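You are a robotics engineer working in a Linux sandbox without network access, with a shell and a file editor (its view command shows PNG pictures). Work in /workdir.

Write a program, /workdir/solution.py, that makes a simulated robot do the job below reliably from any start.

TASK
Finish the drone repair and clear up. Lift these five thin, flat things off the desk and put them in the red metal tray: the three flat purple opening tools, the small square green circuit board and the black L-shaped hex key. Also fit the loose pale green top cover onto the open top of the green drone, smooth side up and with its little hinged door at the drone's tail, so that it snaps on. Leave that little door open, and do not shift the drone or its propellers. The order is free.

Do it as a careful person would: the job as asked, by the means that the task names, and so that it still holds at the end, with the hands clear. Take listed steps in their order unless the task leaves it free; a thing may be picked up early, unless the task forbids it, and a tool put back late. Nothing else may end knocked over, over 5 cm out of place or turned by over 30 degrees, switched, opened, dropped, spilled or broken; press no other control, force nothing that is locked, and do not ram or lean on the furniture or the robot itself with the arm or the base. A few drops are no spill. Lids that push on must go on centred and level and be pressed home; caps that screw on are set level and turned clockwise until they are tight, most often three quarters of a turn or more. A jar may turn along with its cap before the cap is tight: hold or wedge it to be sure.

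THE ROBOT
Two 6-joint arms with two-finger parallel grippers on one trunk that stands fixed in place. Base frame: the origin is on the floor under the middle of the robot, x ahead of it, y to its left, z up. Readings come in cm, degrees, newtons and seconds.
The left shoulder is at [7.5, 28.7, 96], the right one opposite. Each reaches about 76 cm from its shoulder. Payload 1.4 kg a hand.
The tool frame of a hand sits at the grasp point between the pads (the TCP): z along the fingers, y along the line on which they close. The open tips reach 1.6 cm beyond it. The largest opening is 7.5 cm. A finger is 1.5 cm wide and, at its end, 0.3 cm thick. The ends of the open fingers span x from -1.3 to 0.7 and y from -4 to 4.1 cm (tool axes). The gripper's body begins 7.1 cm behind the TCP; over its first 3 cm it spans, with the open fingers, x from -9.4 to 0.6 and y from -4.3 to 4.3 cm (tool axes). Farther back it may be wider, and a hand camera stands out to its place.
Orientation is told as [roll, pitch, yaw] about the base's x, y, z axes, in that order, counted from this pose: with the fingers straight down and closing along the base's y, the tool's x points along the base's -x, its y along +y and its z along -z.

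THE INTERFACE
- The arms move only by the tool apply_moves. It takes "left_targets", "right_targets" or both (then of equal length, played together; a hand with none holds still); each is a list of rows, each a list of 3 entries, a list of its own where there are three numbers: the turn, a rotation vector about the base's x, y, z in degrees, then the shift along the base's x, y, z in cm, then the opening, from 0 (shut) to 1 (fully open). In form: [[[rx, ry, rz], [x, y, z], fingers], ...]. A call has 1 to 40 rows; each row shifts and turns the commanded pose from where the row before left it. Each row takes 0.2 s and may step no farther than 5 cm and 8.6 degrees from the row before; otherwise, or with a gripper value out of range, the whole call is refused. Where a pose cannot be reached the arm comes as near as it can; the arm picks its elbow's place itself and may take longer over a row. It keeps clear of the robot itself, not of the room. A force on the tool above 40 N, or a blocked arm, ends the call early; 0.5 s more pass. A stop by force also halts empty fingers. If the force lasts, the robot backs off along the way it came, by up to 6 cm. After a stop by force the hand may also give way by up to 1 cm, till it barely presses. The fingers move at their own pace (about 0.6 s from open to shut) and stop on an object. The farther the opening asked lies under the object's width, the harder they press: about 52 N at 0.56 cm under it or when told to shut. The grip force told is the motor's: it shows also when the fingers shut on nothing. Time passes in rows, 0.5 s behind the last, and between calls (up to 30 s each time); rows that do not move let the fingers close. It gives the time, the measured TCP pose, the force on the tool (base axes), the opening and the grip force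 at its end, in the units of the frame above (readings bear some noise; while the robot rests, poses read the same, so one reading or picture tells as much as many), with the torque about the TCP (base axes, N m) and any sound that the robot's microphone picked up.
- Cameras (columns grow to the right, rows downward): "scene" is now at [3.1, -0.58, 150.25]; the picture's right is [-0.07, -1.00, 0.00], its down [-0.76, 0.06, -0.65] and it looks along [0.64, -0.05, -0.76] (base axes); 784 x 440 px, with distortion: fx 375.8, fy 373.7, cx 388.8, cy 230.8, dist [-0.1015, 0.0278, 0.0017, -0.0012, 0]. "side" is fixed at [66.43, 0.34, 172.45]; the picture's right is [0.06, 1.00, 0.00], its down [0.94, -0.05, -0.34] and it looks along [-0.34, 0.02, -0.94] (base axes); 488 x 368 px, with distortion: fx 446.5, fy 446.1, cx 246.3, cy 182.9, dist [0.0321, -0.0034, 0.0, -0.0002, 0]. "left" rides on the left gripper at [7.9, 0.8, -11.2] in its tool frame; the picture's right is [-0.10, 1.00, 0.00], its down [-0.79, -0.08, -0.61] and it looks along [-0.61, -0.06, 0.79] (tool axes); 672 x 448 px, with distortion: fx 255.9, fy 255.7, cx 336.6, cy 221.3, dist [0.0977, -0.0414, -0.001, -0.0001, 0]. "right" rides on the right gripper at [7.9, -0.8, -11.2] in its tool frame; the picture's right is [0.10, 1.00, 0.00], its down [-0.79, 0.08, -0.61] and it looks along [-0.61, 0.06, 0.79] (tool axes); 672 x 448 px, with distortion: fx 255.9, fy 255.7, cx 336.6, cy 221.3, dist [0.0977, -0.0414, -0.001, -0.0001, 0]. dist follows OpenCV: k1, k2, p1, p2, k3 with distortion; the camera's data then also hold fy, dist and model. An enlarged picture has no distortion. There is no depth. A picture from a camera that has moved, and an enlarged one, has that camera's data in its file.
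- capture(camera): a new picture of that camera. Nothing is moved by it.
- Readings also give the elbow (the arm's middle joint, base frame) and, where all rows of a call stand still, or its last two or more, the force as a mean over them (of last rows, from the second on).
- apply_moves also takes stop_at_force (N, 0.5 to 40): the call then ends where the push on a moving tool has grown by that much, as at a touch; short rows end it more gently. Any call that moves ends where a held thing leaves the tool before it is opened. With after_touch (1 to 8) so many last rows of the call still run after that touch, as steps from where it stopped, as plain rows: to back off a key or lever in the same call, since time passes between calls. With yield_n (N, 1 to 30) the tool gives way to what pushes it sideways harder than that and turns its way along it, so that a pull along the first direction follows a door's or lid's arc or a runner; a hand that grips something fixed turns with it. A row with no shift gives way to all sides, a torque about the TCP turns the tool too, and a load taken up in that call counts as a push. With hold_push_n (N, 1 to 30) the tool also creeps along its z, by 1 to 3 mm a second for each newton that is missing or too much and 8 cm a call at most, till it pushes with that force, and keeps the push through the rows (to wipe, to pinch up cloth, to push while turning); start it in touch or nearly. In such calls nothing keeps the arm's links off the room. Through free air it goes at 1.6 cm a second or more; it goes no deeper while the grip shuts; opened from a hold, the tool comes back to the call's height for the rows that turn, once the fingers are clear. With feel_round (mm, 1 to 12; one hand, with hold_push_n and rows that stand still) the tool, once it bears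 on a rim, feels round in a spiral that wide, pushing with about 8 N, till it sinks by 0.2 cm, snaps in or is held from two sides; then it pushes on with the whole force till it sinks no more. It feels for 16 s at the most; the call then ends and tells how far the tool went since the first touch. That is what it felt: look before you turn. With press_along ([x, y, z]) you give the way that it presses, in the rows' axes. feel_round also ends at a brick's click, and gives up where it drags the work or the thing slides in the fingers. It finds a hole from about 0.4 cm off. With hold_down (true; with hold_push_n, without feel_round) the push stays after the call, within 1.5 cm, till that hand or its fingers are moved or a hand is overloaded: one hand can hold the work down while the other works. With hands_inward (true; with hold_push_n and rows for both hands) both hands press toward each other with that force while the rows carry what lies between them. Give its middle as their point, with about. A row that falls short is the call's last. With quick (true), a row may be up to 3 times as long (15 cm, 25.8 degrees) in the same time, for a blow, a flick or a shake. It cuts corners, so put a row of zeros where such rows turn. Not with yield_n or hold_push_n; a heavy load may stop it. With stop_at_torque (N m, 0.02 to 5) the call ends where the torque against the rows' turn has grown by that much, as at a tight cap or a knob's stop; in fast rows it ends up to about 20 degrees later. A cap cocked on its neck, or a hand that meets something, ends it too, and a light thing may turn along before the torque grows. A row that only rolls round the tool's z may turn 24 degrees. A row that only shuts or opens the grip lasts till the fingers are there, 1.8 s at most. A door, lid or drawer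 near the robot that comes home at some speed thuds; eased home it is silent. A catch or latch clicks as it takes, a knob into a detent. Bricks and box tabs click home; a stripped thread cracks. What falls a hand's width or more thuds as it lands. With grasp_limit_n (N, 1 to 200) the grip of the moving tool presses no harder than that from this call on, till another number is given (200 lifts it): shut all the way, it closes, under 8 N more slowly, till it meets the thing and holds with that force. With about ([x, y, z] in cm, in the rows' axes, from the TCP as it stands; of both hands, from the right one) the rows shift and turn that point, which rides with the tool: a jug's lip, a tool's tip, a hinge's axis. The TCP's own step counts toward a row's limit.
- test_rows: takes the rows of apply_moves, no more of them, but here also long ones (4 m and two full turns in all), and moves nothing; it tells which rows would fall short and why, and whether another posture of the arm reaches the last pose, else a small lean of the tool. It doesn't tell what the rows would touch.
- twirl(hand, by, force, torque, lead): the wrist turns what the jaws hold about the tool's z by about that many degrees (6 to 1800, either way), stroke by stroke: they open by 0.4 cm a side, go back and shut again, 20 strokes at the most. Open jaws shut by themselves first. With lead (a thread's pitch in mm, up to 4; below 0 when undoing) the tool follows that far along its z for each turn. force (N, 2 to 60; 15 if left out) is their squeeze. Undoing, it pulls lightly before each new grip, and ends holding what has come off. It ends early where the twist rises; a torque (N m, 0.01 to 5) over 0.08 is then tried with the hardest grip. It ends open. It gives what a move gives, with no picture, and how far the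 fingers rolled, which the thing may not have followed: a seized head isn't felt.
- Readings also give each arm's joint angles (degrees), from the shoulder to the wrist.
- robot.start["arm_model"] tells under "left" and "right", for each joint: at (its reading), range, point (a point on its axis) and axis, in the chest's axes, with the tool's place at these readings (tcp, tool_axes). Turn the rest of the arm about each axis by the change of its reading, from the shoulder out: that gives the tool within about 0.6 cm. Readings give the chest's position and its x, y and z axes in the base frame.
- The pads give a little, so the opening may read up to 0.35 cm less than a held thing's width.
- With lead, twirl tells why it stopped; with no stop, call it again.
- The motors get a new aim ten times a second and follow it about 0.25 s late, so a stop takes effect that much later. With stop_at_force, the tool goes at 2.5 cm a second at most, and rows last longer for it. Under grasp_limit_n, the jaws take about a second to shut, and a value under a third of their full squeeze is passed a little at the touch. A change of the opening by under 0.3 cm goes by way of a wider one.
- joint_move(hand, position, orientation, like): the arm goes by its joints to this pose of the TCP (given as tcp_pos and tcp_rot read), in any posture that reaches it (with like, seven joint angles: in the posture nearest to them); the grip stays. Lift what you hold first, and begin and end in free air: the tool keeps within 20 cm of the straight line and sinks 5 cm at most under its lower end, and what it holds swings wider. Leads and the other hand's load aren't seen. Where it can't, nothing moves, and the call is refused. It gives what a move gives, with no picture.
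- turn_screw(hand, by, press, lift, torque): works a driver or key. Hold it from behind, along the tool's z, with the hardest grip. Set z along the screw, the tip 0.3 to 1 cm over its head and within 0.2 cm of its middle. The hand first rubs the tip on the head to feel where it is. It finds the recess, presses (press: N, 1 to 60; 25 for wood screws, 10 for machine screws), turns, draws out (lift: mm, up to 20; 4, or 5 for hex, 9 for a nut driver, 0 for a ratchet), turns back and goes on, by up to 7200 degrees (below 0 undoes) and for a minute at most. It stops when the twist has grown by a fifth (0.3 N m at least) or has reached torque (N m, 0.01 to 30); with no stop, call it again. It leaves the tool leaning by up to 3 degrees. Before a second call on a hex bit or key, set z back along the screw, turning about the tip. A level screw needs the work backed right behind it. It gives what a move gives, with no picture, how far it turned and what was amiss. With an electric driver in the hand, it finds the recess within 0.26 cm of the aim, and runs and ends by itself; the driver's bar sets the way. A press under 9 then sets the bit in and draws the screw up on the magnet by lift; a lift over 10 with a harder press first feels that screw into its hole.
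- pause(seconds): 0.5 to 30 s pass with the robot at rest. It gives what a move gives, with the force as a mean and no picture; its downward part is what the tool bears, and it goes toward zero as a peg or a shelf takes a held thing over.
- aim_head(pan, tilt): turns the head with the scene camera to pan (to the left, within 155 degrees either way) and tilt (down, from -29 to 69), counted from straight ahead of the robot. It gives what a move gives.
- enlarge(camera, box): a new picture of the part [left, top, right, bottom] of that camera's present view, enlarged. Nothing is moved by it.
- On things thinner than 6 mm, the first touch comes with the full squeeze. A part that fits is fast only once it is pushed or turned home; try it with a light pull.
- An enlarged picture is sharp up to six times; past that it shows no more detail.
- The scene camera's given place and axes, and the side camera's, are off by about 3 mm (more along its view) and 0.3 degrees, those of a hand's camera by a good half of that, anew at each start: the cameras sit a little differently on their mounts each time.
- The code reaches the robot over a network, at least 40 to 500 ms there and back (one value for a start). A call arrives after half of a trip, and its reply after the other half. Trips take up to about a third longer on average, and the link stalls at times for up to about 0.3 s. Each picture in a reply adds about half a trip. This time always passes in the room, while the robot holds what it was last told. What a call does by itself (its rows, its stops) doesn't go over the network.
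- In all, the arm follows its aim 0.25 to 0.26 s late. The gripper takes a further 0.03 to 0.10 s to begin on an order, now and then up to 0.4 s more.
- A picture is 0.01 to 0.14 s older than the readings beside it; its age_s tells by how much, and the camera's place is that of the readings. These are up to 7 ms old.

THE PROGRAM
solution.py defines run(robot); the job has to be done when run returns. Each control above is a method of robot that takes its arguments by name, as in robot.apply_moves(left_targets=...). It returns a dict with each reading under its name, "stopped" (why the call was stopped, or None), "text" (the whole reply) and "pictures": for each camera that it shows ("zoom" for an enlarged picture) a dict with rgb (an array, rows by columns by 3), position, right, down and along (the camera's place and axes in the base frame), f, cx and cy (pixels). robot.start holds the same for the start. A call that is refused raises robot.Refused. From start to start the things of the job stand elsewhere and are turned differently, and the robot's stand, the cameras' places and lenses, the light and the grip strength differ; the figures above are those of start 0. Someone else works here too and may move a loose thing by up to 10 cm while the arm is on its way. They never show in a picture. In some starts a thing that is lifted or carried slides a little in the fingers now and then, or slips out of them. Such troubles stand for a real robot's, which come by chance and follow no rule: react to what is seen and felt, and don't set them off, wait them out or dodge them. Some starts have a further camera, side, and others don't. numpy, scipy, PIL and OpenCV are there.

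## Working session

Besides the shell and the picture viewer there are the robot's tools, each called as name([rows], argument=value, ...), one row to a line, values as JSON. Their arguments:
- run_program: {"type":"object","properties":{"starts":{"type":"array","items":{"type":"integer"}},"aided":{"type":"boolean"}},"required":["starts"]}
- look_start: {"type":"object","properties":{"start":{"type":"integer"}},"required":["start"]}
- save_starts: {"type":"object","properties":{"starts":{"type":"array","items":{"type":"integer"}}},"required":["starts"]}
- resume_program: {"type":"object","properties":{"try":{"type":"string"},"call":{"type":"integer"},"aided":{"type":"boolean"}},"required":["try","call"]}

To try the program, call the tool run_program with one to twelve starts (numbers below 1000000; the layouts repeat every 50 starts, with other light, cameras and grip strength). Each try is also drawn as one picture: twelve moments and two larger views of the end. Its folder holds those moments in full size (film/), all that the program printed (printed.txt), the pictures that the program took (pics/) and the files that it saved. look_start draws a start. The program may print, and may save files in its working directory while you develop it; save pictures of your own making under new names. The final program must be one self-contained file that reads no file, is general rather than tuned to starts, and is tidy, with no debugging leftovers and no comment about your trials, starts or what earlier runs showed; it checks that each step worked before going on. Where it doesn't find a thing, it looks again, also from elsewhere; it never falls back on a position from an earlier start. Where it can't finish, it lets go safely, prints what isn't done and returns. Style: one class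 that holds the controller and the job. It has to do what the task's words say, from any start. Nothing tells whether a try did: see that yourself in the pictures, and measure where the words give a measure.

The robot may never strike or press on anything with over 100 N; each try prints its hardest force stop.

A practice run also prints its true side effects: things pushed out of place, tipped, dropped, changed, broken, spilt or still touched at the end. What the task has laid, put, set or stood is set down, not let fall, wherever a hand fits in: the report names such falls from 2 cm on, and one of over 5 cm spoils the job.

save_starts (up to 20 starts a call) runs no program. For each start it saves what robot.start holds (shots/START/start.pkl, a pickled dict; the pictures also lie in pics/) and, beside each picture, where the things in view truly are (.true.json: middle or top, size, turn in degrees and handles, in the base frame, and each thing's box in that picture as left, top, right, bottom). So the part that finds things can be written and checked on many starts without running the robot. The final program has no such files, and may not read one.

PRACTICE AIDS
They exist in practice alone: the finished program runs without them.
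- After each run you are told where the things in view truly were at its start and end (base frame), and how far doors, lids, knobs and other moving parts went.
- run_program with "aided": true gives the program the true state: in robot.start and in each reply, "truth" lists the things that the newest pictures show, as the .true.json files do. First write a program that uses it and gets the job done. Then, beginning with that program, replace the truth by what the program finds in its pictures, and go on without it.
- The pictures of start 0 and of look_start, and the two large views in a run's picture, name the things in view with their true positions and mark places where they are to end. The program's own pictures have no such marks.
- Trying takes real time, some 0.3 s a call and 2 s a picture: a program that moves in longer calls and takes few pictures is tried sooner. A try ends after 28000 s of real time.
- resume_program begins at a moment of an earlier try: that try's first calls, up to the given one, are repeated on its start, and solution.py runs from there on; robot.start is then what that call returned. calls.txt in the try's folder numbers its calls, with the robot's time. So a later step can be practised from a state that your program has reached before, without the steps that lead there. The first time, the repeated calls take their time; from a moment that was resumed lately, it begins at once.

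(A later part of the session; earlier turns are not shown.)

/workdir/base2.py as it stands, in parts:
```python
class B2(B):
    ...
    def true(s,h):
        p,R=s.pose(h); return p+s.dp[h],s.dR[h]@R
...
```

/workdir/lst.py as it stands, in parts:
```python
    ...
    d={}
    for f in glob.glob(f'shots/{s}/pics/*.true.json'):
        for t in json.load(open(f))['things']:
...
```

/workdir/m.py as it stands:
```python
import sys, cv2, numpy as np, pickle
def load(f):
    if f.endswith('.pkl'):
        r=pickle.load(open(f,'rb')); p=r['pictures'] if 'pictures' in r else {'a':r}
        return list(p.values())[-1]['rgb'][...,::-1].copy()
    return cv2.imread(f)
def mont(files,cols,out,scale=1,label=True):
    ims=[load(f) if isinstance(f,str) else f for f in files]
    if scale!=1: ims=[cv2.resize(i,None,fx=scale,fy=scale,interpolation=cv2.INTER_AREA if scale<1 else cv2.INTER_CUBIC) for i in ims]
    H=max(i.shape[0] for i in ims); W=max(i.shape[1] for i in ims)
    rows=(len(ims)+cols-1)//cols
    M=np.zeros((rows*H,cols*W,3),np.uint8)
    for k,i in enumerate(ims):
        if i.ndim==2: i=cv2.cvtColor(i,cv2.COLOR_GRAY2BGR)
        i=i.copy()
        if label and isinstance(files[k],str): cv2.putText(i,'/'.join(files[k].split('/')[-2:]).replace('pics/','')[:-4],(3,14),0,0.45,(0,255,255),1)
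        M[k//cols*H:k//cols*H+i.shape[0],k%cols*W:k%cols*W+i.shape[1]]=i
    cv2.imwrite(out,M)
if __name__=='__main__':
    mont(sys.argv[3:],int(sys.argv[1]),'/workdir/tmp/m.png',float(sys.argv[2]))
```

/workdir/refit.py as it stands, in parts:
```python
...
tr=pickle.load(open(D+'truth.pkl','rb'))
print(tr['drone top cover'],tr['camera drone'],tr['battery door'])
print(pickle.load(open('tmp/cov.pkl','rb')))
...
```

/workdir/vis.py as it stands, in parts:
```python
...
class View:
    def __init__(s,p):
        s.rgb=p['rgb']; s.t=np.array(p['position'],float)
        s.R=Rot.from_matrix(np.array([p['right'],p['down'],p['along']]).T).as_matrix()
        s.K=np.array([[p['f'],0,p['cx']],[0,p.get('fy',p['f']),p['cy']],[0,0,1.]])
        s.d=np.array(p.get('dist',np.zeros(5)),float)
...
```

```bash
cd /workdir && mkdir -p src && cat > src/a_head.py <<'E'
"""Fit the top cover on the drone and clear five flat things from the desk into the red tray.

The head camera maps the desk. The hands find their true pose on that map by the
grain of the wood, which makes up for the error in the joints' readings.
Lengths are in cm, angles in degrees, and poses are 4 x 4 matrices.
"""
from types import SimpleNamespace

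import cv2
import numpy as np
from scipy.ndimage import gaussian_filter1d
from scipy.optimize import least_squares
from scipy.spatial.transform import Rotation

DESK = 75.0                                   # height of the desk
MAP_CORNER = np.array([74.0, 58.0])           # far left corner of the map
MAP_SHAPE = (1000, 2320)
MAP_CELL = 0.05
WOOD = np.array([140.0, 115.0, 85.0])         # the colour that the desk is balanced to
DOWN = np.diag([-1.0, 1.0, -1.0])             # tool axes with the fingers straight down


# ---------------------------------------------------------------- poses

def pose(position=(0, 0, 0), turn=np.eye(3)):
    matrix = np.eye(4)
    matrix[:3, :3], matrix[:3, 3] = turn, position
    return matrix


def euler(axes, angles):
    return Rotation.from_euler(axes, angles, degrees=True).as_matrix()


def flat_pose(x, y, yaw, z=DESK):
    return pose((x, y, z), euler("z", yaw))


def apply(matrix, points):
    return np.asarray(points, float) @ matrix[:3, :3].T + matrix[:3, 3]


def inverse(matrix):
    return pose(-matrix[:3, :3].T @ matrix[:3, 3], matrix[:3, :3].T)


def turn_vector(turn):
    return Rotation.from_matrix(turn).as_rotvec(degrees=True)


def yaw_of(matrix):
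    return np.degrees(np.arctan2(matrix[1, 0], matrix[0, 0]))


def wrap(angle, period=360):
    return (angle + period / 2) % period - period / 2


def nudged(matrix, step):
    """The pose shifted by step[:3] and turned by step[3:] about its own origin."""
    turn = Rotation.from_rotvec(step[3:], degrees=True).as_matrix()
    return pose(matrix[:3, 3] + step[:3], turn @ matrix[:3, :3])


def raised(matrix, height):
    return pose((0, 0, height)) @ matrix


def difference(goal, now):
    """The step that nudged() needs to get from now to goal."""
    return np.r_[goal[:3, 3] - now[:3, 3], turn_vector(goal[:3, :3] @ now[:3, :3].T)]

E
cat > src/b_cam.py <<'E'

# ---------------------------------------------------------------- cameras

def make_view(picture):
    axes = Rotation.from_matrix(np.array([picture["right"], picture["down"], picture["along"]]).T)
    lens = np.array([[picture["f"], 0, picture["cx"]],
                     [0, picture.get("fy", picture["f"]), picture["cy"]], [0, 0, 1.0]])
    return SimpleNamespace(rgb=np.asarray(picture["rgb"], np.float32), lens=lens,
                           pose=pose(picture["position"], axes.as_matrix()),
                           dist=np.array(picture.get("dist", np.zeros(5)), float))


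def project(view, points):
    local = apply(inverse(view.pose), points)
    depth = np.maximum(local[..., 2], 1e-3)
    x, y = local[..., 0] / depth, local[..., 1] / depth
    k1, k2, p1, p2 = view.dist[:4]
    r2 = np.minimum(x * x + y * y, 2.6)
    radial = 1 + k1 * r2 + k2 * r2 * r2
    x, y = (x * radial + 2 * p1 * x * y + p2 * (r2 + 2 * x * x),
            y * radial + p1 * (r2 + 2 * y * y) + 2 * p2 * x * y)
    return np.stack([view.lens[0, 0] * x + view.lens[0, 2], view.lens[1, 1] * y + view.lens[1, 2]], -1)


def sight_lines(view, pixels):
    flat = cv2.undistortPoints(np.asarray(pixels, float).reshape(-1, 1, 2), view.lens, view.dist)
    return np.c_[flat.reshape(-1, 2), np.ones(len(flat))]


def on_plane(camera, lines, height=DESK):
    rays = lines @ camera[:3, :3].T
    return camera[:3, 3] + rays * ((height - camera[2, 3]) / rays[:, 2])[:, None]


def to_world(view, pixels, height=DESK):
    return on_plane(view.pose, sight_lines(view, pixels), height)


def top_view(views, corner, shape, cell, height=DESK):
    """Views from one place, redrawn as one that looks straight down; far is up and left is left."""
    eye = views[0].pose[:3, 3]
    focal = (eye[2] - height) / cell
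    lens = np.array([[focal, 0, (corner[1] - eye[1]) / cell], [0, focal, (corner[0] - eye[0]) / cell], [0, 0, 1]])
    rows, columns = np.meshgrid(np.arange(1.5, shape[0], 4), np.arange(1.5, shape[1], 4), indexing="ij")
    grid = np.stack([corner[0] - cell * rows, corner[1] - cell * columns, np.full_like(rows, height)], -1)
    total, weights = np.zeros((*shape, 3), np.float32), np.zeros(shape, np.float32)
    for view in views:
        source = cv2.resize(project(view, grid).astype(np.float32), shape[::-1])
        u, v = source[..., 0], source[..., 1]
        high, wide = view.rgb.shape[:2]
        weight = np.clip(np.minimum(np.minimum(u, wide - 2 - u), np.minimum(v, high - 2 - v)) - 1, 0, 40) ** 2
        total += cv2.remap(view.rgb, source, None, cv2.INTER_CUBIC) * weight[..., None]
        weights += weight
    rgb = np.maximum(total / np.maximum(weights, 1e-6)[..., None], 0)
    return SimpleNamespace(rgb=rgb, seen=weights > 0, lens=lens, dist=np.zeros(5), cell=cell,
                           pose=pose(eye, [[0, -1, 0], [-1, 0, 0], [0, 0, -1]]))


def patch(views, centre, radius, cell, height=DESK):
    size = 4 * round(radius / cell / 2)
    return top_view(views, np.asarray(centre[:2]) + size * cell / 2, (size, size), cell, height)


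def sample(image, pixels):
    pixels = np.asarray(pixels, np.float32)
    values = cv2.remap(image, pixels.reshape(len(pixels), -1, 2), None, cv2.INTER_LINEAR, borderValue=np.nan)
    return values.reshape(pixels.shape[:-1] + image.shape[2:])


def grain(rgb):
    grey = np.log(cv2.cvtColor(rgb, cv2.COLOR_RGB2GRAY) + 8)
    return np.clip(cv2.GaussianBlur(grey, (0, 0), 1.0) - cv2.GaussianBlur(grey, (0, 0), 4), -0.1, 0.1)


def match_grain(view, chart, search, half=24, stride=32):
    """Pairs of pixels in the view and places on the desk that show the same grain."""
    ahead = to_world(view, [[view.lens[0, 2], view.lens[1, 2] * 0.7]])[0]
    top = patch([view], ahead, 18, MAP_CELL)
    texture = grain(top.rgb)
    offset = np.round(project(chart, to_world(top, [[0, 0]]))[0]).astype(int)
    here, there = [], []
    for row in range(half + 4, len(texture) - half - 4, stride):
        for column in range(half + 4, len(texture) - half - 4, stride):
            box = np.s_[row - half:row + half, column - half:column + half]
            u, v = offset + (column, row) - half - search
            reach = 2 * (half + search)
            window = chart.grain[max(v, 0):max(v + reach, 0), max(u, 0):max(u + reach, 0)]
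            if not top.seen[box].all() or min(window.shape) < 2 * half + 4:
                continue
            score = cv2.matchTemplate(window, texture[box], cv2.TM_CCOEFF_NORMED)
            _, best, _, (i, j) = cv2.minMaxLoc(score)
            if best > 0.3 and 0 < j < score.shape[0] - 1 and 0 < i < score.shape[1] - 1:
                sides = np.array([[score[j, i - 1], score[j - 1, i]], [score[j, i + 1], score[j + 1, i]]])
                fine = 0.5 * (sides[0] - sides[1]) / (sides.sum(0) - 2 * best - 1e-9)
                there.append(np.array([max(u, 0) + i, max(v, 0) + j]) + fine + half)
                here.append((column, row))
    if len(here) < 8:
        return np.zeros((0, 2)), np.zeros((0, 3))
    return project(view, to_world(top, here)), to_world(chart, there)


def locate(view, chart, searches=((60, 0.15), (6, 0.05))):
    """Correct the view's pose and colours against the map. False if the desk is not recognised."""
    guess = view.pose
    for search, tolerance in searches:
        pixels, places = match_grain(view, chart, search)
        good = np.zeros(0, bool)
        if len(pixels):
            lines = sight_lines(view, pixels)
            good = cv2.findHomography(lines[:, :2], places[:, :2], cv2.RANSAC, tolerance, maxIters=5000)[1].ravel() > 0
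        if good.sum() < 14:
            view.pose = guess
            return False
        start = view.pose
        fit = least_squares(lambda step: (on_plane(nudged(start, step), lines[good]) - places[good])[:, :2].ravel(),
                            np.zeros(6), loss="soft_l1", f_scale=0.02)
        view.pose = nudged(start, fit.x)
    if fit.fun.std() > 0.04 or np.linalg.norm(difference(view.pose, guess)[3:]) > 10:
        view.pose = guess
        return False
    ratio = sample(chart.rgb, project(chart, places[good])) / (sample(view.rgb, pixels[good]) + 1)
    view.gain = np.nanmedian(ratio, axis=0).astype(np.float32)
    view.rgb = view.rgb * view.gain
    view.matches = int(good.sum())
    return True


def make_chart(views):
    chart = top_view(views, MAP_CORNER, MAP_SHAPE, MAP_CELL)
    chart.gain = (WOOD / np.median(chart.rgb[340:660:4, ::4].reshape(-1, 3), axis=0)).astype(np.float32)
    chart.rgb *= chart.gain
    chart.grain = grain(chart.rgb)
    return chart

E
cat > dev.py <<'E'
import glob,pickle,os,time
for f in sorted(glob.glob('/workdir/src/[a-f]_*.py')): exec(compile(open(f).read(),f,'exec'))
from m import mont
def ldv(f):
    r=pickle.load(open(f,'rb')); v=make_view(list(r['pictures'].values())[-1]); v.state=r.get('state'); return v
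def chart_of(d):
    c=make_chart([ldv(f) for f in sorted(glob.glob(d+'/map_*.pkl'))]); return c
def truth_of(d): return pickle.load(open(d+'/truth.pkl','rb'))
def bgr(v): return np.ascontiguousarray(np.clip(v.rgb if hasattr(v,'rgb') else v,0,255).astype(np.uint8)[...,::-1])
def dots(im,v,P,col=(0,0,255),k=1):
    for u in project(v,P):
        if np.abs(u).max()<5000: cv2.circle(im,(int((u[0]+.5)*k*16-8),int((u[1]+.5)*k*16-8)),16,col,-1,cv2.LINE_AA,4)
    return im
np.set_printoptions(precision=2,suppress=True,linewidth=170)
E
python3 - <<'E'
from dev import *
t=time.time(); c=chart_of('runs/005_start16'); print(time.time()-t,c.gain)
for n in('c_0_-15','d_90_0','d_0_-35','c_-90_25'):
    v=ldv(f'runs/005_start16/{n}.pkl'); t=time.time(); ok=locate(v,c); R,p=pickle.load(open(f'runs/005_start16/{n}.pose','rb'))[:2]
    print(ok,time.time()-t,v.matches,difference(v.pose,pose(p,R)),v.gain)
cs={}
for s in range(12):
    d=f'runs/006_start{s}'; c=chart_of(d); tr=truth_of(d); row=[]
    for n in('wide opening wedge','pry tool','steel case opener','spare motor board','hex key','red battery tray','drone top cover'):
        t=tr[n]; P=np.array(t.get('handles',[t.get('centre',t.get('top'))])[0])
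        u=project(c,P).astype(int); w=c.rgb[u[1]-14:u[1]+15,u[0]-14:u[0]+15].reshape(-1,3)
        l=np.log((w+5)/(WOOD+5)); k=np.argsort(-np.linalg.norm(l-l.mean(1,keepdims=True)*(n!='hex key'),axis=1))[:150]
        row.append('%3d,%3d,%3d'%tuple(np.median(w[k],0)))
    print(s,' | '.join(row),c.gain)
E
```

```text
1.9119021892547607 [1.47 1.47 1.37]
True 0.9950370788574219 138 [ 0.01 -0.   -0.    0.    0.    0.  ] [1.28 1.28 1.21]
True 0.9795880317687988 106 [ 0.01  0.   -0.   -0.    0.02  0.01] [1.15 1.14 1.07]
True 1.1127355098724365 72 [ 0.   -0.01  0.01  0.01  0.03 -0.01] [1.38 1.39 1.34]
True 1.1161549091339111 132 [-0.01 -0.01  0.01  0.02 -0.01 -0.  ] [1.06 1.05 0.96]
0 109, 56, 92 | 126, 58,103 | 108, 76, 93 |  65, 91, 68 |  27, 24, 20 | 177, 72, 62 | 164,184,145 [1.1  1.09 0.97]
1 108, 53, 90 | 111, 47, 89 | 107, 74, 92 |  58, 87, 63 |  23, 18, 15 | 177, 71, 60 | 178,203,157 [1.43 1.44 1.34]
2 100, 47, 83 | 134, 62,110 | 109, 75, 93 |  55, 84, 60 |  33, 28, 22 | 129, 46, 38 | 163,181,140 [1.23 1.19 1.07]
3 103, 53, 87 | 110, 49, 90 | 111, 77, 95 |  57, 86, 63 |  24, 19, 15 | 185, 73, 62 | 170,192,149 [1.27 1.3  1.27]
4 120, 54, 99 | 122, 54, 98 | 109, 74, 91 |  52, 81, 58 |  27, 24, 20 | 150, 56, 47 | 170,186,149 [0.94 0.9  0.85]
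5 110, 51, 90 | 138, 64,111 | 111, 75, 94 |  50, 82, 57 |  35, 30, 24 | 136, 49, 41 | 160,180,138 [1.38 1.33 1.23]
6 118, 55, 98 | 136, 61,109 | 110, 77, 94 |  67, 92, 70 |  24, 21, 18 | 146, 53, 44 | 179,200,158 [1.08 1.04 0.93]
7  77, 26, 62 | 131, 58,106 | 112, 79, 96 |  61, 89, 64 |  28, 23, 18 | 143, 52, 44 | 151,170,133 [1.26 1.23 1.13]
8  98, 41, 81 |  97, 42, 76 | 107, 72, 91 |  55, 84, 61 |  42, 37, 32 | 139, 49, 40 | 158,177,137 [1.28 1.3  1.24]
9 118, 52, 98 | 133, 62,108 | 108, 74, 92 |  59, 88, 67 |  34, 29, 23 | 138, 48, 40 | 174,193,152 [1.01 1.02 1.  ]
10 100, 50, 83 | 104, 45, 84 | 104, 73, 90 |  65, 93, 70 |  21, 17, 12 | 170, 63, 54 | 170,192,150 [1.37 1.36 1.28]Traceback (most recent call last):
  File "<stdin>", line 10, in <module>
KeyError: 'drone top cover'
```

```bash
cd /workdir && python3 - <<'E'
from dev import *
import json,collections
acc=collections.defaultdict(list)
for s in range(40):
    d={}
    for f in glob.glob(f'shots/{s}/pics/*.true.json'):
        for t in json.load(open(f))['things']:
            if 'centre' in t: d[t['name']]=t
    if os.path.exists(f'runs/006_start{s}'): d.update({k:v for k,v in truth_of(f'runs/006_start{s}').items() if 'centre' in v})
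    if 'camera drone' not in d: continue
    D=d['camera drone']
    if D['tilt']>0: continue
    T=flat_pose(*D['centre'][:2],D['yaw']+90+2.0)@pose((0,0.27,0)); Ti=inverse(T)
    for n,t in d.items():
        if 'moves' in t and 'door' not in n: acc[n].append(np.r_[apply(Ti,t['centre']),apply(Ti,t['pivot'])])
for n in sorted(acc):
    a=np.array(acc[n]); print(n,len(a),np.median(a,0),a.std(0).max().round(2))
# drone-frame top views
ims=[]
for s in (8,6,4,2):
    d=f'runs/006_start{s}'; c=chart_of(d); D=truth_of(d)['camera drone']; T=flat_pose(*D['centre'][:2],D['yaw']+92)@pose((0,0.27,0))
    c.pose=inverse(T)@c.pose
    t=patch([c],(0,0),15,0.04,3.0); im=bgr(t)
    g=np.array([[x,y,3.0] for x in range(-14,15,2) for y in range(-14,15,2)]); dots(im,t,g,(0,255,255)); ims.append(im)
mont(ims,2,'tmp/m.png')
E
```

```text
chipped propeller blade 17 [-9.79  6.08  3.1  -8.73  8.49  3.1 ] 0.07
drone camera 22 [6.45 0.04 2.1  6.5  0.03 2.1 ] 0.05
front left drone arm 14 [3.8  7.38 3.1  2.07 2.89 3.  ] 0.05
front left first propeller blade 19 [3.02 6.92 5.   4.51 9.14 5.1 ] 0.05
front left motor 17 [4.35 8.71 4.5  4.35 8.71 4.8 ] 0.05
front left second propeller blade 23 [2.87 5.98 5.2  4.71 8.16 5.3 ] 0.06
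front right drone arm 23 [ 3.82 -7.56  3.1   2.12 -3.05  3.  ] 0.05
front right first propeller blade 22 [ 6.84 -8.42  5.1   4.34 -8.73  5.2 ] 0.05
front right motor 27 [ 4.35 -8.94  4.5   4.35 -8.94  4.8 ] 0.07
front right second propeller blade 24 [  4.86 -12.06   5.1    4.94  -9.44   5.2 ] 0.07
rear left drone arm 12 [-7.33  6.9   1.5  -4.68  2.87  1.4 ] 0.06
rear left first propeller blade 14 [-7.81  6.24  3.   -7.96  9.12  3.1 ] 0.07
rear left motor 12 [-8.57  8.85  2.4  -8.57  8.85  2.7 ] 0.07
rear right drone arm 19 [-7.08 -7.23  1.5  -4.42 -2.99  1.4 ] 0.05
rear right first propeller blade 24 [-5.66 -9.41  3.   -8.4  -9.12  3.1 ] 0.08
rear right motor 20 [-8.32 -9.27  2.4  -8.32 -9.27  2.7 ] 0.07
rear right second propeller blade 20 [ -8.63 -12.58   3.    -8.    -9.97   3.1 ] 0.09
```

View /workdir/tmp/m.png

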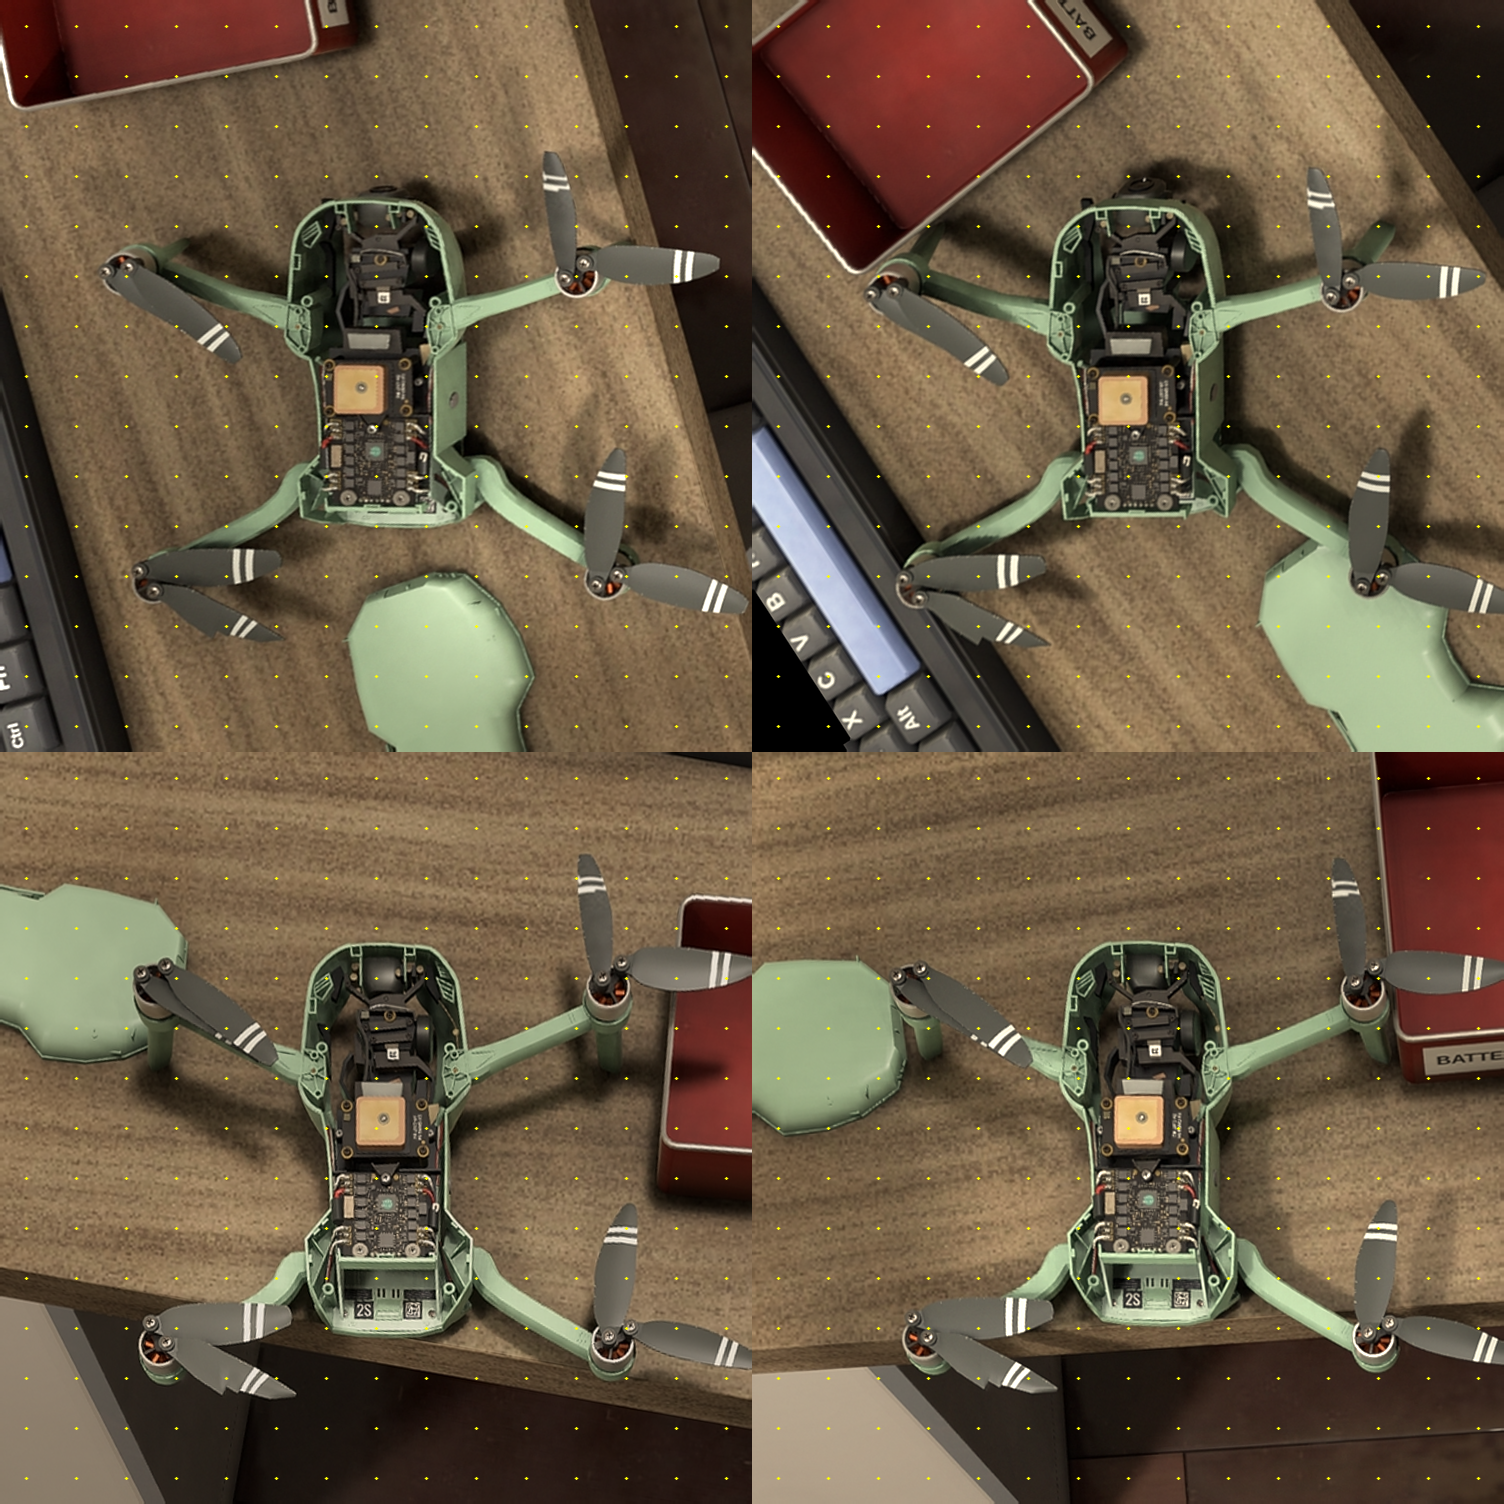

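```bash
cd /workdir && python3 - <<'E'
from dev import *
rim=pickle.load(open('tmp/rim.pkl','rb')); Ti=inverse(flat_pose(0,0.27,2.0,0))
for p in rim: print([tuple(float(x) for x in q) for q in apply(Ti,p).round(2)])
cov=pickle.load(open('tmp/cov.pkl','rb')); Ti=inverse(flat_pose(0,-0.08,2.0,0))
for p in cov: print([tuple(float(x) for x in q) for q in apply(Ti,p).round(2)])
E
```

```text
[(-6.01, -3.26, 2.7), (-4.48, -3.34, 2.8), (-3.47, -2.32, 3.11), (-1.57, -2.34, 3.12), (0.42, -2.35, 3.12)]
[(2.9, -3.14, 3.36), (4.14, -2.99, 3.51), (5.37, -2.84, 3.51), (6.05, -2.47, 3.5), (6.71, -1.8, 3.55), (6.81, -1.14, 3.54), (6.9, 1.0, 3.55), (6.67, 1.94, 3.58), (6.04, 2.64, 3.57), (5.47, 2.96, 3.57), (4.18, 3.16, 3.48), (2.93, 3.33, 3.33)]
[(0.39, 2.6, 3.11), (-1.37, 2.31, 3.11), (-3.38, 2.27, 3.11), (-4.44, 3.33, 2.83), (-5.78, 3.24, 2.74)]
[(-5.46, 1.92, 3.29), (-5.51, -1.78, 3.31)]
[(-5.79, -2.05, 0.48), (-4.85, -3.42, 0.1), (-3.74, -3.44, 0.1), (-2.53, -2.34, 0.27), (-1.32, -2.34, 0.21), (-0.33, -2.53, 0.2), (0.76, -3.56, 0.14), (2.56, -3.47, 0.06), (4.2, -3.06, 0.12), (5.79, -2.19, 0.25), (6.26, -1.0, 0.33), (6.24, 0.69, 0.4), (6.1, 2.28, -0.28), (4.97, 3.15, 0.4), (2.6, 3.48, 0.37), (0.8, 3.5, 0.42), (-0.18, 2.54, 0.37)]
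[(-0.01, 3.17, 0.45), (-2.43, 3.23, 0.48), (-3.74, 4.51, 0.49), (-5.25, 4.4, 0.46)]
[(-6.01, 2.38, 1.48), (-6.59, 2.55, 1.53), (-8.41, 2.51, 1.67), (-8.65, 2.35, 1.62), (-8.49, -1.6, 1.54), (-8.36, -2.11, 1.45), (-6.57, -1.91, 1.38), (-6.13, -1.82, 1.36)]
```

```bash
cd /workdir && cat > src/c_shapes.py <<'E'

# ---------------------------------------------------------------- shapes
# The drone and its cover are described with x toward the nose, y to the left and z above the desk.

DRONE_RIM = [
    [(-6.01, -3.26, 2.7), (-4.48, -3.34, 2.8), (-3.47, -2.32, 3.11), (0.42, -2.35, 3.12)],
    [(2.9, -3.14, 3.36), (4.14, -2.99, 3.51), (5.37, -2.84, 3.51), (6.05, -2.47, 3.5), (6.71, -1.8, 3.55),
     (6.81, -1.14, 3.54), (6.9, 1.0, 3.55), (6.67, 1.94, 3.58), (6.04, 2.64, 3.57), (5.47, 2.96, 3.57),
     (4.18, 3.16, 3.48), (2.93, 3.33, 3.33)],
    [(0.39, 2.6, 3.11), (-1.37, 2.31, 3.11), (-3.38, 2.27, 3.11), (-4.44, 3.33, 2.83), (-5.78, 3.24, 2.74)],
    [(-5.46, 1.92, 3.29), (-5.51, -1.78, 3.31)]]
DRONE_ARMS = [[(2.1, 3.3, 3.1), (4.2, 8.4, 3.5)], [(2.1, -3.3, 3.1), (4.2, -8.4, 3.5)],
              [(-4.7, 3.9, 1.6), (-8.4, 8.8, 1.7)], [(-4.5, -3.9, 1.6), (-8.2, -8.9, 1.7)]]
DRONE_MOTORS = [[(4.35, 8.8, 4.7), (4.4, 9.0, 0.3)], [(4.35, -8.8, 4.7), (4.4, -9.0, 0.3)],
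                [(-8.57, 8.95, 2.6), (-8.57, 8.95, 1.7)], [(-8.32, -9.17, 2.6), (-8.32, -9.17, 1.7)]]
DRONE_BLADES = [[(4.5, 9.2, 5.1), (1.5, 4.8, 5.0)], [(4.7, 8.3, 5.3), (1.1, 4.1, 5.2)],
                [(4.3, -8.6, 5.2), (9.3, -8.0, 5.1)], [(4.9, -9.3, 5.2), (4.8, -14.5, 5.1)],
                [(-8.0, 9.2, 3.1), (-7.6, 3.7, 3.0)], [(-8.7, 8.6, 3.1), (-10.7, 3.9, 3.1)],
                [(-8.4, -9.0, 3.1), (-3.0, -9.6, 3.0)], [(-8.0, -9.9, 3.1), (-9.2, -15.0, 3.0)]]
COVER_EDGE = [
    [(-5.79, -2.05, 0.48), (-4.85, -3.42, 0.1), (-3.74, -3.44, 0.1), (-2.53, -2.34, 0.27), (-1.32, -2.34, 0.21),
     (-0.33, -2.53, 0.2), (0.76, -3.56, 0.14), (2.56, -3.47, 0.06), (4.2, -3.06, 0.12), (5.79, -2.19, 0.25),
     (6.26, -1.0, 0.33), (6.24, 0.69, 0.4), (5.85, 2.1, 0.42), (4.97, 3.15, 0.4), (2.6, 3.48, 0.37),
     (0.8, 3.5, 0.42), (-0.18, 2.54, 0.37)],
    [(-0.01, 3.17, 0.45), (-2.43, 3.23, 0.48), (-3.74, 4.51, 0.49), (-5.25, 4.4, 0.46)]]
COVER_DOOR = [[(-6.01, 2.38, 1.48), (-6.59, 2.55, 1.53), (-8.41, 2.51, 1.67), (-8.65, 2.35, 1.62),
               (-8.49, -1.6, 1.54), (-8.36, -2.11, 1.45), (-6.57, -1.91, 1.38), (-6.13, -1.82, 1.36)]]
TRAY_HALF = np.array([6.07, 4.87])            # to the middle of the rim
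TRAY_HEIGHT = 3.35
TRAY_RIM = [[(a * x, a * y, TRAY_HEIGHT) for x, y in side] for a in (1, -1)
            for side in (((TRAY_HALF[0], -4), (TRAY_HALF[0], 4)), ((5.2, TRAY_HALF[1]), (-5.2, TRAY_HALF[1])))]


def trace(lines, step=0.25):
    """Points along polylines, and the direction of the line at each."""
    points, directions = [], []
    for line in lines:
        line = np.array(line, float)
        for start, span in zip(line, np.diff(line, axis=0)):
            length = np.linalg.norm(span)
            count = max(1, round(length / step))
            points += [start + span * (i + 0.5) / count for i in range(count)]
            directions += [span / length] * count
    return np.array(points), np.array(directions)


def slab(xs, ys, zs, step=0.5):
    """Points that fill a box."""
    axes = [np.linspace(low, high, 1 + int(np.ceil((high - low) / step))) for low, high in (xs, ys, zs)]
    return np.stack(np.meshgrid(*axes, indexing="ij"), -1).reshape(-1, 3)


def colours(rgb):
    """Masks of the colours that matter, in a picture balanced to the wood."""
    r, g, b = np.moveaxis(np.log(cv2.GaussianBlur(rgb, (0, 0), 1.0).clip(0) + 5), -1, 0)
    return SimpleNamespace(pale=(g - r > 0.02) & (g - r < 0.24) & (b - g < -0.1) & (g > 4.0),
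                           green=(g - r > 0.17) & (b - g < -0.1) & (g > 3.5),
                           purple=(g - r < -0.2) & (b - g > 0.08) & (r > 3.6),
                           red=(g - r < -0.55) & (b - g < 0.08) & (r > 3.4),
                           dark=(np.maximum(r, g) < 4.15) & (g - r > -0.4))


def greenness(rgb):
    return rgb[..., 1] - 0.82 * rgb[..., 0]


def whiteness(rgb):
    return 0.5 * np.ascontiguousarray(rgb[..., 2])


def best_match(top, layers, yaws, radius):
    """The flat pose at which weighted points agree best with masks: layers of (mask, points, weight)."""
    height = top.pose[2, 3] - top.lens[0, 0] * top.cell
    half = int(radius / top.cell)
    best = (-np.inf, None)
    for yaw in yaws:
        score = 0
        for mask, points, weight in layers:
            cells = np.round(half - (points @ euler("z", yaw).T)[:, :2] / top.cell).astype(int)
            kernel = np.zeros((2 * half + 1, 2 * half + 1), np.float32)
            np.add.at(kernel, (cells[:, 0], cells[:, 1]), weight / len(cells))
            score = score + cv2.filter2D(mask, -1, kernel, borderType=cv2.BORDER_CONSTANT)
        _, value, _, pixel = cv2.minMaxLoc(score)
        if value > best[0]:
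            best = (value, flat_pose(*to_world(top, [pixel], height)[0, :2], yaw))
    return best


def coarse_masks(view, centre, radius, height):
    fine = patch([view], centre, radius, 0.1, DESK + height)
    masks = {name: cv2.GaussianBlur((mask & fine.seen).astype(np.float32), (0, 0), 1.5)[::2, ::2].copy()
             for name, mask in vars(colours(fine.rgb)).items()}
    return SimpleNamespace(lens=fine.lens * [[0.5], [0.5], [1]], dist=fine.dist, pose=fine.pose, cell=0.2, **masks)


def find_line(view, image, points, directions, reach, ridge):
    """Where a ridge or a falling edge crosses each point's normal: pixel, normal in 1/cm, strength."""
    pixels = project(view, points)
    along = project(view, points + 0.05 * directions) - pixels
    along /= np.linalg.norm(along, axis=1, keepdims=True) + 1e-9
    normal = np.c_[-along[:, 1], along[:, 0]]
    scale = view.lens[0, 0] / apply(inverse(view.pose), points)[:, 2:]
    steps = np.arange(-reach - 0.1, reach + 0.105, 0.01)
    across = pixels[:, None] + (normal * scale)[:, None] * steps[:, None]
    profile = np.mean([sample(image, across + (side * along * scale)[:, None]) for side in (-0.06, 0, 0.06)], 0)
    if ridge:
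        response = -40 * gaussian_filter1d(profile, 4, order=2, mode="nearest")
    else:
        response = -7.5 * gaussian_filter1d(profile, 3, order=1, mode="nearest")
    response = np.nan_to_num(response)[:, 10:-10]
    peak, strength = response.argmax(1), response.max(1)
    strength[(peak == 0) | (peak == response.shape[1] - 1) | np.isnan(profile).any(1)] = 0
    return pixels + normal * scale * steps[10:-10][peak, None], normal / scale, strength


def fit_lines(views, lines, feature, ridge, guess, stiffness, reaches=(0.5, 0.3, 0.15, 0.1)):
    """Fit the pose of polylines to the views. Also gives the share of them that the pictures bear out."""
    model, model_directions = trace(lines)
    images = [feature(view.rgb) for view in views]
    step = np.zeros(6)
    for reach in reaches:
        now = nudged(guess, step)
        points, directions = apply(now, model), model_directions @ now[:3, :3].T
        found, expected = [], 0
        for view, image in zip(views, images):
            pixels, normals, strength = find_line(view, image, points, directions, reach, ridge)
            sight = view.pose[:3, 3] - points
            facing = np.sum(np.cross(directions, now[:3, 2]) * sight, 1) / np.linalg.norm(sight, axis=1)
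            shown = (ridge | (facing > -0.35)) & ~np.isnan(sample(image, project(view, points))[:, ])
            use = shown & (strength > 3)
            found.append((view, model[use], pixels[use], normals[use]))
            expected += shown.sum()

        def errors(trial):
            moved = nudged(guess, trial)
            return np.concatenate([np.sum((project(view, apply(moved, part)) - pixels) * normals, 1)
                                   for view, part, pixels, normals in found] + [trial * stiffness])

        fit = least_squares(errors, step, loss="cauchy", f_scale=max(0.025, reach / 5))
        step = fit.x
    return nudged(guess, step), np.sum(np.abs(fit.fun[:-6]) < 0.06) / max(expected, 40)


ON_DESK = np.array([0.01, 0.01, 1, 0.3, 0.3, 0.002])       # stiffness of a fit, per cm and per degree
NEARLY_LEVEL = np.array([0.01, 0.01, 0.1, 0.02, 0.02, 0.002])


def fit_drone(views, guess, stiffness=ON_DESK, **more):
    return fit_lines(views, DRONE_RIM, greenness, True, guess, stiffness, **more)


def fit_cover(views, guess, stiffness=ON_DESK, **more):
    return fit_lines(views, COVER_EDGE + COVER_DOOR, greenness, False, guess, stiffness, **more)


def find_drone(view, centre, radius):
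    top = coarse_masks(view, centre, radius, 3.0)
    inside = slab((-4.5, 5.5), (-1.5, 1.5), (0, 0))
    beside = np.r_[slab((-2.5, 0), (4.5, 7), (0, 0)), slab((-2.5, 0), (-7, -4.5), (0, 0)), slab((9, 10), (-3, 3), (0, 0))]
    layers = [(top.pale, trace(DRONE_RIM + DRONE_ARMS)[0], 1), (top.pale, np.r_[inside, beside], -1),
              (top.dark, inside, 0.4)]
    guess = best_match(top, layers, range(0, 360, 3), 13)[1]
    fits = [fit_drone([view], guess @ turn) for turn in (np.eye(4), flat_pose(0, 0, 180, 0))]
    return max(fits, key=lambda fit: fit[1])


def find_cover(view, centre, radius, height=0.0):
    top = coarse_masks(view, centre, radius, height + 0.5)
    points, directions = trace(COVER_EDGE + COVER_DOOR)
    outward = np.cross(directions, (0, 0, 1))
    layers = [(top.pale, np.r_[points - 0.4 * outward, slab((-7, 5), (-1.5, 1.5), (0, 0))], 1),
              (top.pale, points + 0.6 * outward, -1)]
    score, guess = best_match(top, layers, range(0, 360, 4), 11)
    found, share = fit_cover([view], raised(guess, height))
    return found, share * (score > 0.5)


def find_tray(view, centre, radius):
    top = coarse_masks(view, centre, radius, TRAY_HEIGHT)
    rim = trace(TRAY_RIM)[0]
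    layers = [(top.red, np.r_[rim * 0.88, slab((-5, 5), (-4, 4), (0, 0), 1.0)], 1), (top.red, rim, -0.6),
              (top.red, rim * 1.6, -0.3)]
    guess = best_match(top, layers, range(0, 180, 3), 13)[1]
    return fit_lines([view], TRAY_RIM, whiteness, True, guess, ON_DESK, (0.9, 0.5, 0.2, 0.1))

E
cat > t1.py <<'E'
from dev import *
ims=[]
for s in range(12):
    d=f'runs/006_start{s}'; c=chart_of(d); tr=truth_of(d); t0=time.time()
    D,qd=find_drone(c,(47,15),28); C,qc=find_cover(c,(47,25),28); Y,qy=find_tray(c,(47,0),28)
    t=tr['camera drone']; TD=flat_pose(*t['centre'][:2],t['yaw']+92)@pose((0,0.17,0))
    t=tr.get('drone top cover'); TC=flat_pose(*t['centre'][:2],t['yaw']+92) if t else C
    t=tr['red battery tray']; TY=flat_pose(*t.get('top',t.get('centre'))[:2],t['yaw']+90); e=difference(Y,TY); e[5]=wrap(e[5],180)
    print(s,'%.1fs'%(time.time()-t0),'D %.2f'%qd,difference(D,TD)[[0,1,2,5]],'C %.2f'%qc,difference(C,TC)[[0,1,2,5]],'Y %.2f'%qy,e[[0,1,2,5]])
E
python3 t1.py
```

```text
0 9.9s D 1.00 [0.52 0.33 0.01 0.92] C 0.95 [0.09 0.34 0.01 0.48] Y 1.00 [-0.41  0.41  1.44  0.14]
1 9.9s D 0.97 [ 0.2   0.02 -0.43  0.33] C 0.86 [-0.21 -0.37 -0.    0.06] Y 0.86 [-0.74 -0.25  1.1  -0.3 ]
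2 10.2s D 1.00 [ 0.46 -0.67 -0.47  0.11] C 0.92 [ 0.24 -0.67 -0.57  0.05] Y 0.90 [-0.57 -0.58  0.86  0.15]
3 10.5s D 1.00 [ 0.2   0.37 -0.    0.55] C 0.94 [-0.06  0.35 -0.    0.27] Y 0.83 [-0.57  0.44  1.29  0.18]
4 9.6s D 0.99 [ 0.15 -0.32 -0.01  0.33] C 0.79 [-0.17 -0.46 -0.01  0.42] Y 0.92 [-0.21 -0.26  0.54  0.48]
5 10.3s D 1.00 [ 0.19 -0.22 -0.01  0.09] C 0.91 [-0.17 -0.55 -0.01 -0.13] Y 0.99 [-0.68 -0.22  1.09 -0.2 ]
6 10.4s D 0.98 [-0.4   0.06 -0.    1.06] C 0.69 [-0.49 -0.14 -0.01  0.31] Y 0.95 [-0.67 -0.01  0.72 -0.02]
7 10.6s D 0.98 [-0.15 -0.31 -0.49  0.89] C 0.74 [-0.62 -0.83 -0.01  0.93] Y 1.00 [-0.37 -0.38  0.19  0.27]
8 10.5s D 0.98 [-0.04 -0.31 -0.01 -0.28] C 0.96 [ 0.09 -0.38 -0.34  0.17] Y 1.00 [-0.66 -0.12  1.1  -0.02]
9 10.5s D 0.97 [ 0.05  0.12 -0.01  0.53] C 0.89 [-0.08  0.1   0.    0.49] Y 0.94 [-0.81  0.19  1.37  0.41]
10 9.4s D 0.99 [-0.12  0.19 -0.    0.21] C 0.86 [-0.59 -0.1  -0.01  0.51] Y 0.81 [-0.63  0.07  0.75  0.19]
11 9.5s D 1.00 [ 0.34 -0.71 -0.    1.  ] C 0.97 [0. 0. 0. 0.] Y 0.91 [-0.63 -0.42  1.32  0.13]
```

```bash
cd /workdir && python3 - <<'E'
import re
s=open('src/c_shapes.py').read()
old=s[s.index("        def errors(trial):"):s.index("ON_DESK =")]
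new='''        def misses(trial):
            moved = nudged(guess, trial)
            return np.concatenate([np.sum((project(view, apply(moved, part)) - pixels) * normals, 1)
                                   for view, part, pixels, normals in found])

        def cost(trial):
            soft = max(0.025, reach / 5)
            miss = misses(trial) / soft
            return np.r_[soft * np.sign(miss) * np.sqrt(np.log1p(miss ** 2)), trial * stiffness]

        step = least_squares(cost, step, max_nfev=15).x
    return nudged(guess, step), np.sum(np.abs(misses(step)) < 0.06) / max(expected, 40)


'''
s=s.replace(old,new)
s=s.replace("~np.isnan(sample(image, project(view, points))[:, ])","~np.isnan(sample(image, project(view, points)))")
old=s[s.index("def coarse_masks"):s.index("def find_line")]
new='''def coarse_masks(view, centre, radius, height):
    fine = patch([view], centre, radius, 0.1, DESK + height)
    masks = {name: cv2.GaussianBlur((mask & fine.seen).astype(np.float32), (0, 0), 2)[::3, ::3].copy()
             for name, mask in vars(colours(fine.rgb)).items()}
    return SimpleNamespace(lens=fine.lens / [[3], [3], [1]], dist=fine.dist, pose=fine.pose, cell=0.3, **masks)


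'''
s=s.replace(old,new)
s=s.replace("range(0, 360, 3), 13)","range(0, 360, 4), 13)").replace("range(0, 360, 4), 11)","range(0, 360, 5), 11)").replace("range(0, 180, 3), 13)","range(0, 180, 4), 13)")
s=s.replace("np.array([6.07, 4.87])","np.array([6.15, 4.94])").replace("ON_DESK = np.array([0.01, 0.01, 1, 0.3, 0.3, 0.002])","ON_DESK = np.array([0.01, 0.01, 2, 0.3, 0.3, 0.002])")
open('src/c_shapes.py','w').write(s)
E
python3 t1.py
```

```text
0 4.8s D 0.54 [ 0.54  0.52  0.   -1.71] C 0.95 [0.09 0.34 0.   0.47] Y 0.89 [ 0.42  0.33  0.03 -0.05]
1 4.4s D 0.98 [-0.03 -0.07 -0.01  0.38] C 0.85 [-0.21 -0.37 -0.    0.06] Y 0.86 [-0.13 -0.23  0.01 -0.3 ]
2 4.7s D 1.00 [ 0.19 -0.76 -0.02  0.16] C 0.86 [-0.08 -0.88 -0.01  0.18] Y 0.89 [ 0.02 -0.6  -0.01  0.1 ]
3 4.0s D 1.00 [ 0.2   0.4  -0.    0.61] C 0.94 [-0.06  0.35 -0.    0.27] Y 0.93 [0.16 0.41 0.01 0.2 ]
4 4.0s D 0.99 [ 0.14 -0.32 -0.    0.34] C 0.79 [-0.17 -0.46 -0.    0.43] Y 0.86 [ 0.14 -0.26 -0.    0.61]
5 4.1s D 1.00 [ 0.19 -0.21 -0.01  0.28] C 0.93 [-0.16 -0.54 -0.    0.29] Y 0.99 [ 0.03 -0.27  0.01 -0.25]
6 4.3s D 0.97 [-0.38  0.06 -0.01  1.09] C 0.69 [-0.49 -0.14 -0.    0.32] Y 1.00 [-0.16  0.01 -0.   -0.01]
7 4.3s D 0.87 [-0.4  -0.4  -0.01  0.86] C 0.74 [-0.62 -0.83 -0.    0.93] Y 0.79 [-0.26 -0.37 -0.02  0.56]
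8 4.4s D 0.97 [-0.02 -0.26 -0.01  0.26] C 0.94 [-0.09 -0.49 -0.01  0.21] Y 1.00 [ 0.07 -0.26  0.01 -0.04]
9 4.6s D 0.97 [ 0.05  0.13 -0.    0.49] C 0.89 [-0.08  0.1   0.    0.48] Y 0.94 [0.23 0.2  0.01 0.41]
10 5.5s D 1.00 [-0.12  0.2  -0.    0.35] C 0.86 [-0.59 -0.1  -0.    0.52] Y 0.88 [-0.22  0.08 -0.    0.14]
11 4.6s D 1.00 [ 0.34 -0.69 -0.    1.01] C 0.96 [0. 0. 0. 0.] Y 0.88 [ 0.33 -0.57  0.02  0.21]
```

```bash
cd /workdir && cat > src/e_arm.py <<'E'

# ---------------------------------------------------------------- arms

def make_arm(start, hand):
    model, chest = start["arm_model"][hand], np.array(start["chest position"])
    axes = np.array(model["axis"], float)
    used = np.linalg.norm(axes, axis=1) > 0.5
    tool = Rotation.from_matrix(np.array(model["tool_axes"]).T).as_matrix()
    return SimpleNamespace(used=used, at=np.array(model["at"])[used], range=np.array(model["range"])[used],
                           points=np.array(model["point"])[used] + chest, tool=pose(model["tcp"] + chest, tool),
                           axes=axes[used] / np.linalg.norm(axes[used], axis=1, keepdims=True))


def forward(arm, joints):
    """Tool poses for rows of joint angles, and each joint's axis and a point on it."""
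    joints = np.atleast_2d(joints)
    chain, axes, points = np.tile(np.eye(4), (len(joints), 1, 1)), [], []
    for angles, at, axis, point in zip(joints.T, arm.at, arm.axes, arm.points):
        axes.append(chain[:, :3, :3] @ axis)
        points.append(chain[:, :3, :3] @ point + chain[:, :3, 3])
        link = np.tile(np.eye(4), (len(joints), 1, 1))
        link[:, :3, :3] = Rotation.from_rotvec((angles - at)[:, None] * axis, degrees=True).as_matrix()
        link[:, :3, 3] = point - link[:, :3, :3] @ point
        chain = chain @ link
    return chain @ arm.tool, np.stack(axes, 1), np.stack(points, 1)


def solve(arm, goals, near=None, margin=3.0):
    """Joint angles for tool poses, and which of them are within reach."""
    goals = np.reshape(goals, (-1, 4, 4))
    if near is None:
        bearing = np.degrees(np.arctan2(goals[:, 1, 3] - arm.points[0, 1], goals[:, 0, 3] - arm.points[0, 0]))
        yaw = np.degrees(np.arctan2(-goals[:, 0, 1], goals[:, 1, 1]))
        joints = np.tile([0, 45, 75, 50, 90, 0.0], (len(goals), 1))
        joints[:, 0] = arm.axes[0, 2] * bearing
        joints[:, 5] = np.clip(-arm.axes[0, 2] * wrap(yaw - bearing), -110, 110)
    else:
        joints = np.tile(near, (len(goals), 1)).astype(float)
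    for _ in range(30):
        tools, axes, points = forward(arm, joints)
        turn = Rotation.from_matrix(goals[:, :3, :3] @ tools[:, :3, :3].transpose(0, 2, 1)).as_rotvec()
        error = np.c_[goals[:, :3, 3] - tools[:, :3, 3], 20 * turn]
        if np.abs(error).max() < 0.002:
            break
        rates = np.concatenate([np.cross(axes, tools[:, None, :3, 3] - points), 20 * axes], 2)
        step = np.linalg.solve(rates @ rates.transpose(0, 2, 1) + np.eye(6), rates @ error[..., None])[..., 0]
        joints = np.clip(joints + np.degrees(step).clip(-20, 20), arm.range[:, 0] + margin, arm.range[:, 1] - margin)
    return joints, np.linalg.norm(error, axis=1) < 0.05

E
cat > mk.sh <<'E'
cd /workdir; (cat src/[a-g]_*.py; [ -n "$1" ] && cat $1) > solution.py; python3 -m py_compile solution.py
E
cat > x5.py <<'E'
import pickle
def run(robot):
    st=robot.start; log=[]
    for h,sg in(('left',1),('right',-1)):
        arm=make_arm(robot.start,h)
        rd=lambda st:pose(st[h+'_tcp_pos'],euler('xyz',st[h+'_tcp_rot'])@DOWN)
        C=rd(st); rng=np.random.default_rng(1)
        def go(d):
            nonlocal C,st
            n=max(1,int(np.ceil(max(np.linalg.norm(d[:3])/3,np.linalg.norm(d[3:])/6))))
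            st=robot.apply_moves(**{h+'_targets':[[(d[3:]/n).tolist(),(d[:3]/n).tolist(),1.0]]*n})
            C=nudged(C,d); log.append((h,C,np.array(st[h+'_joint angles'])[arm.used],st[h+'_force'],st['t'],rd(st)))
        G=pose((45,sg*22,88),euler('z',-sg*50)@DOWN)
        go(difference(G,C))
        for i in range(70):
            s=rng.choice([0.15,0.4,1.0,2.0])
            d=rng.normal(size=6)*s*[1,1,1,2,2,2]+0.15*difference(G,C)
            go(d)
        for d in([0,0,-.3],[0,0,.3],[.2,0,0],[-.2,0,0],[0,.2,0],[0,-.2,0]):
            for i in range(10): go(np.r_[d,0,0,0.])
        go(difference(pose((20,sg*47,100),DOWN),C))
    pickle.dump((robot.start['arm_model'],robot.start['chest position'],log),open('log.pkl','wb'))
    print([k for k in st if k!='text']); print(st['text'])
E
sh mk.sh x5.py
```

```text
(no output)
```

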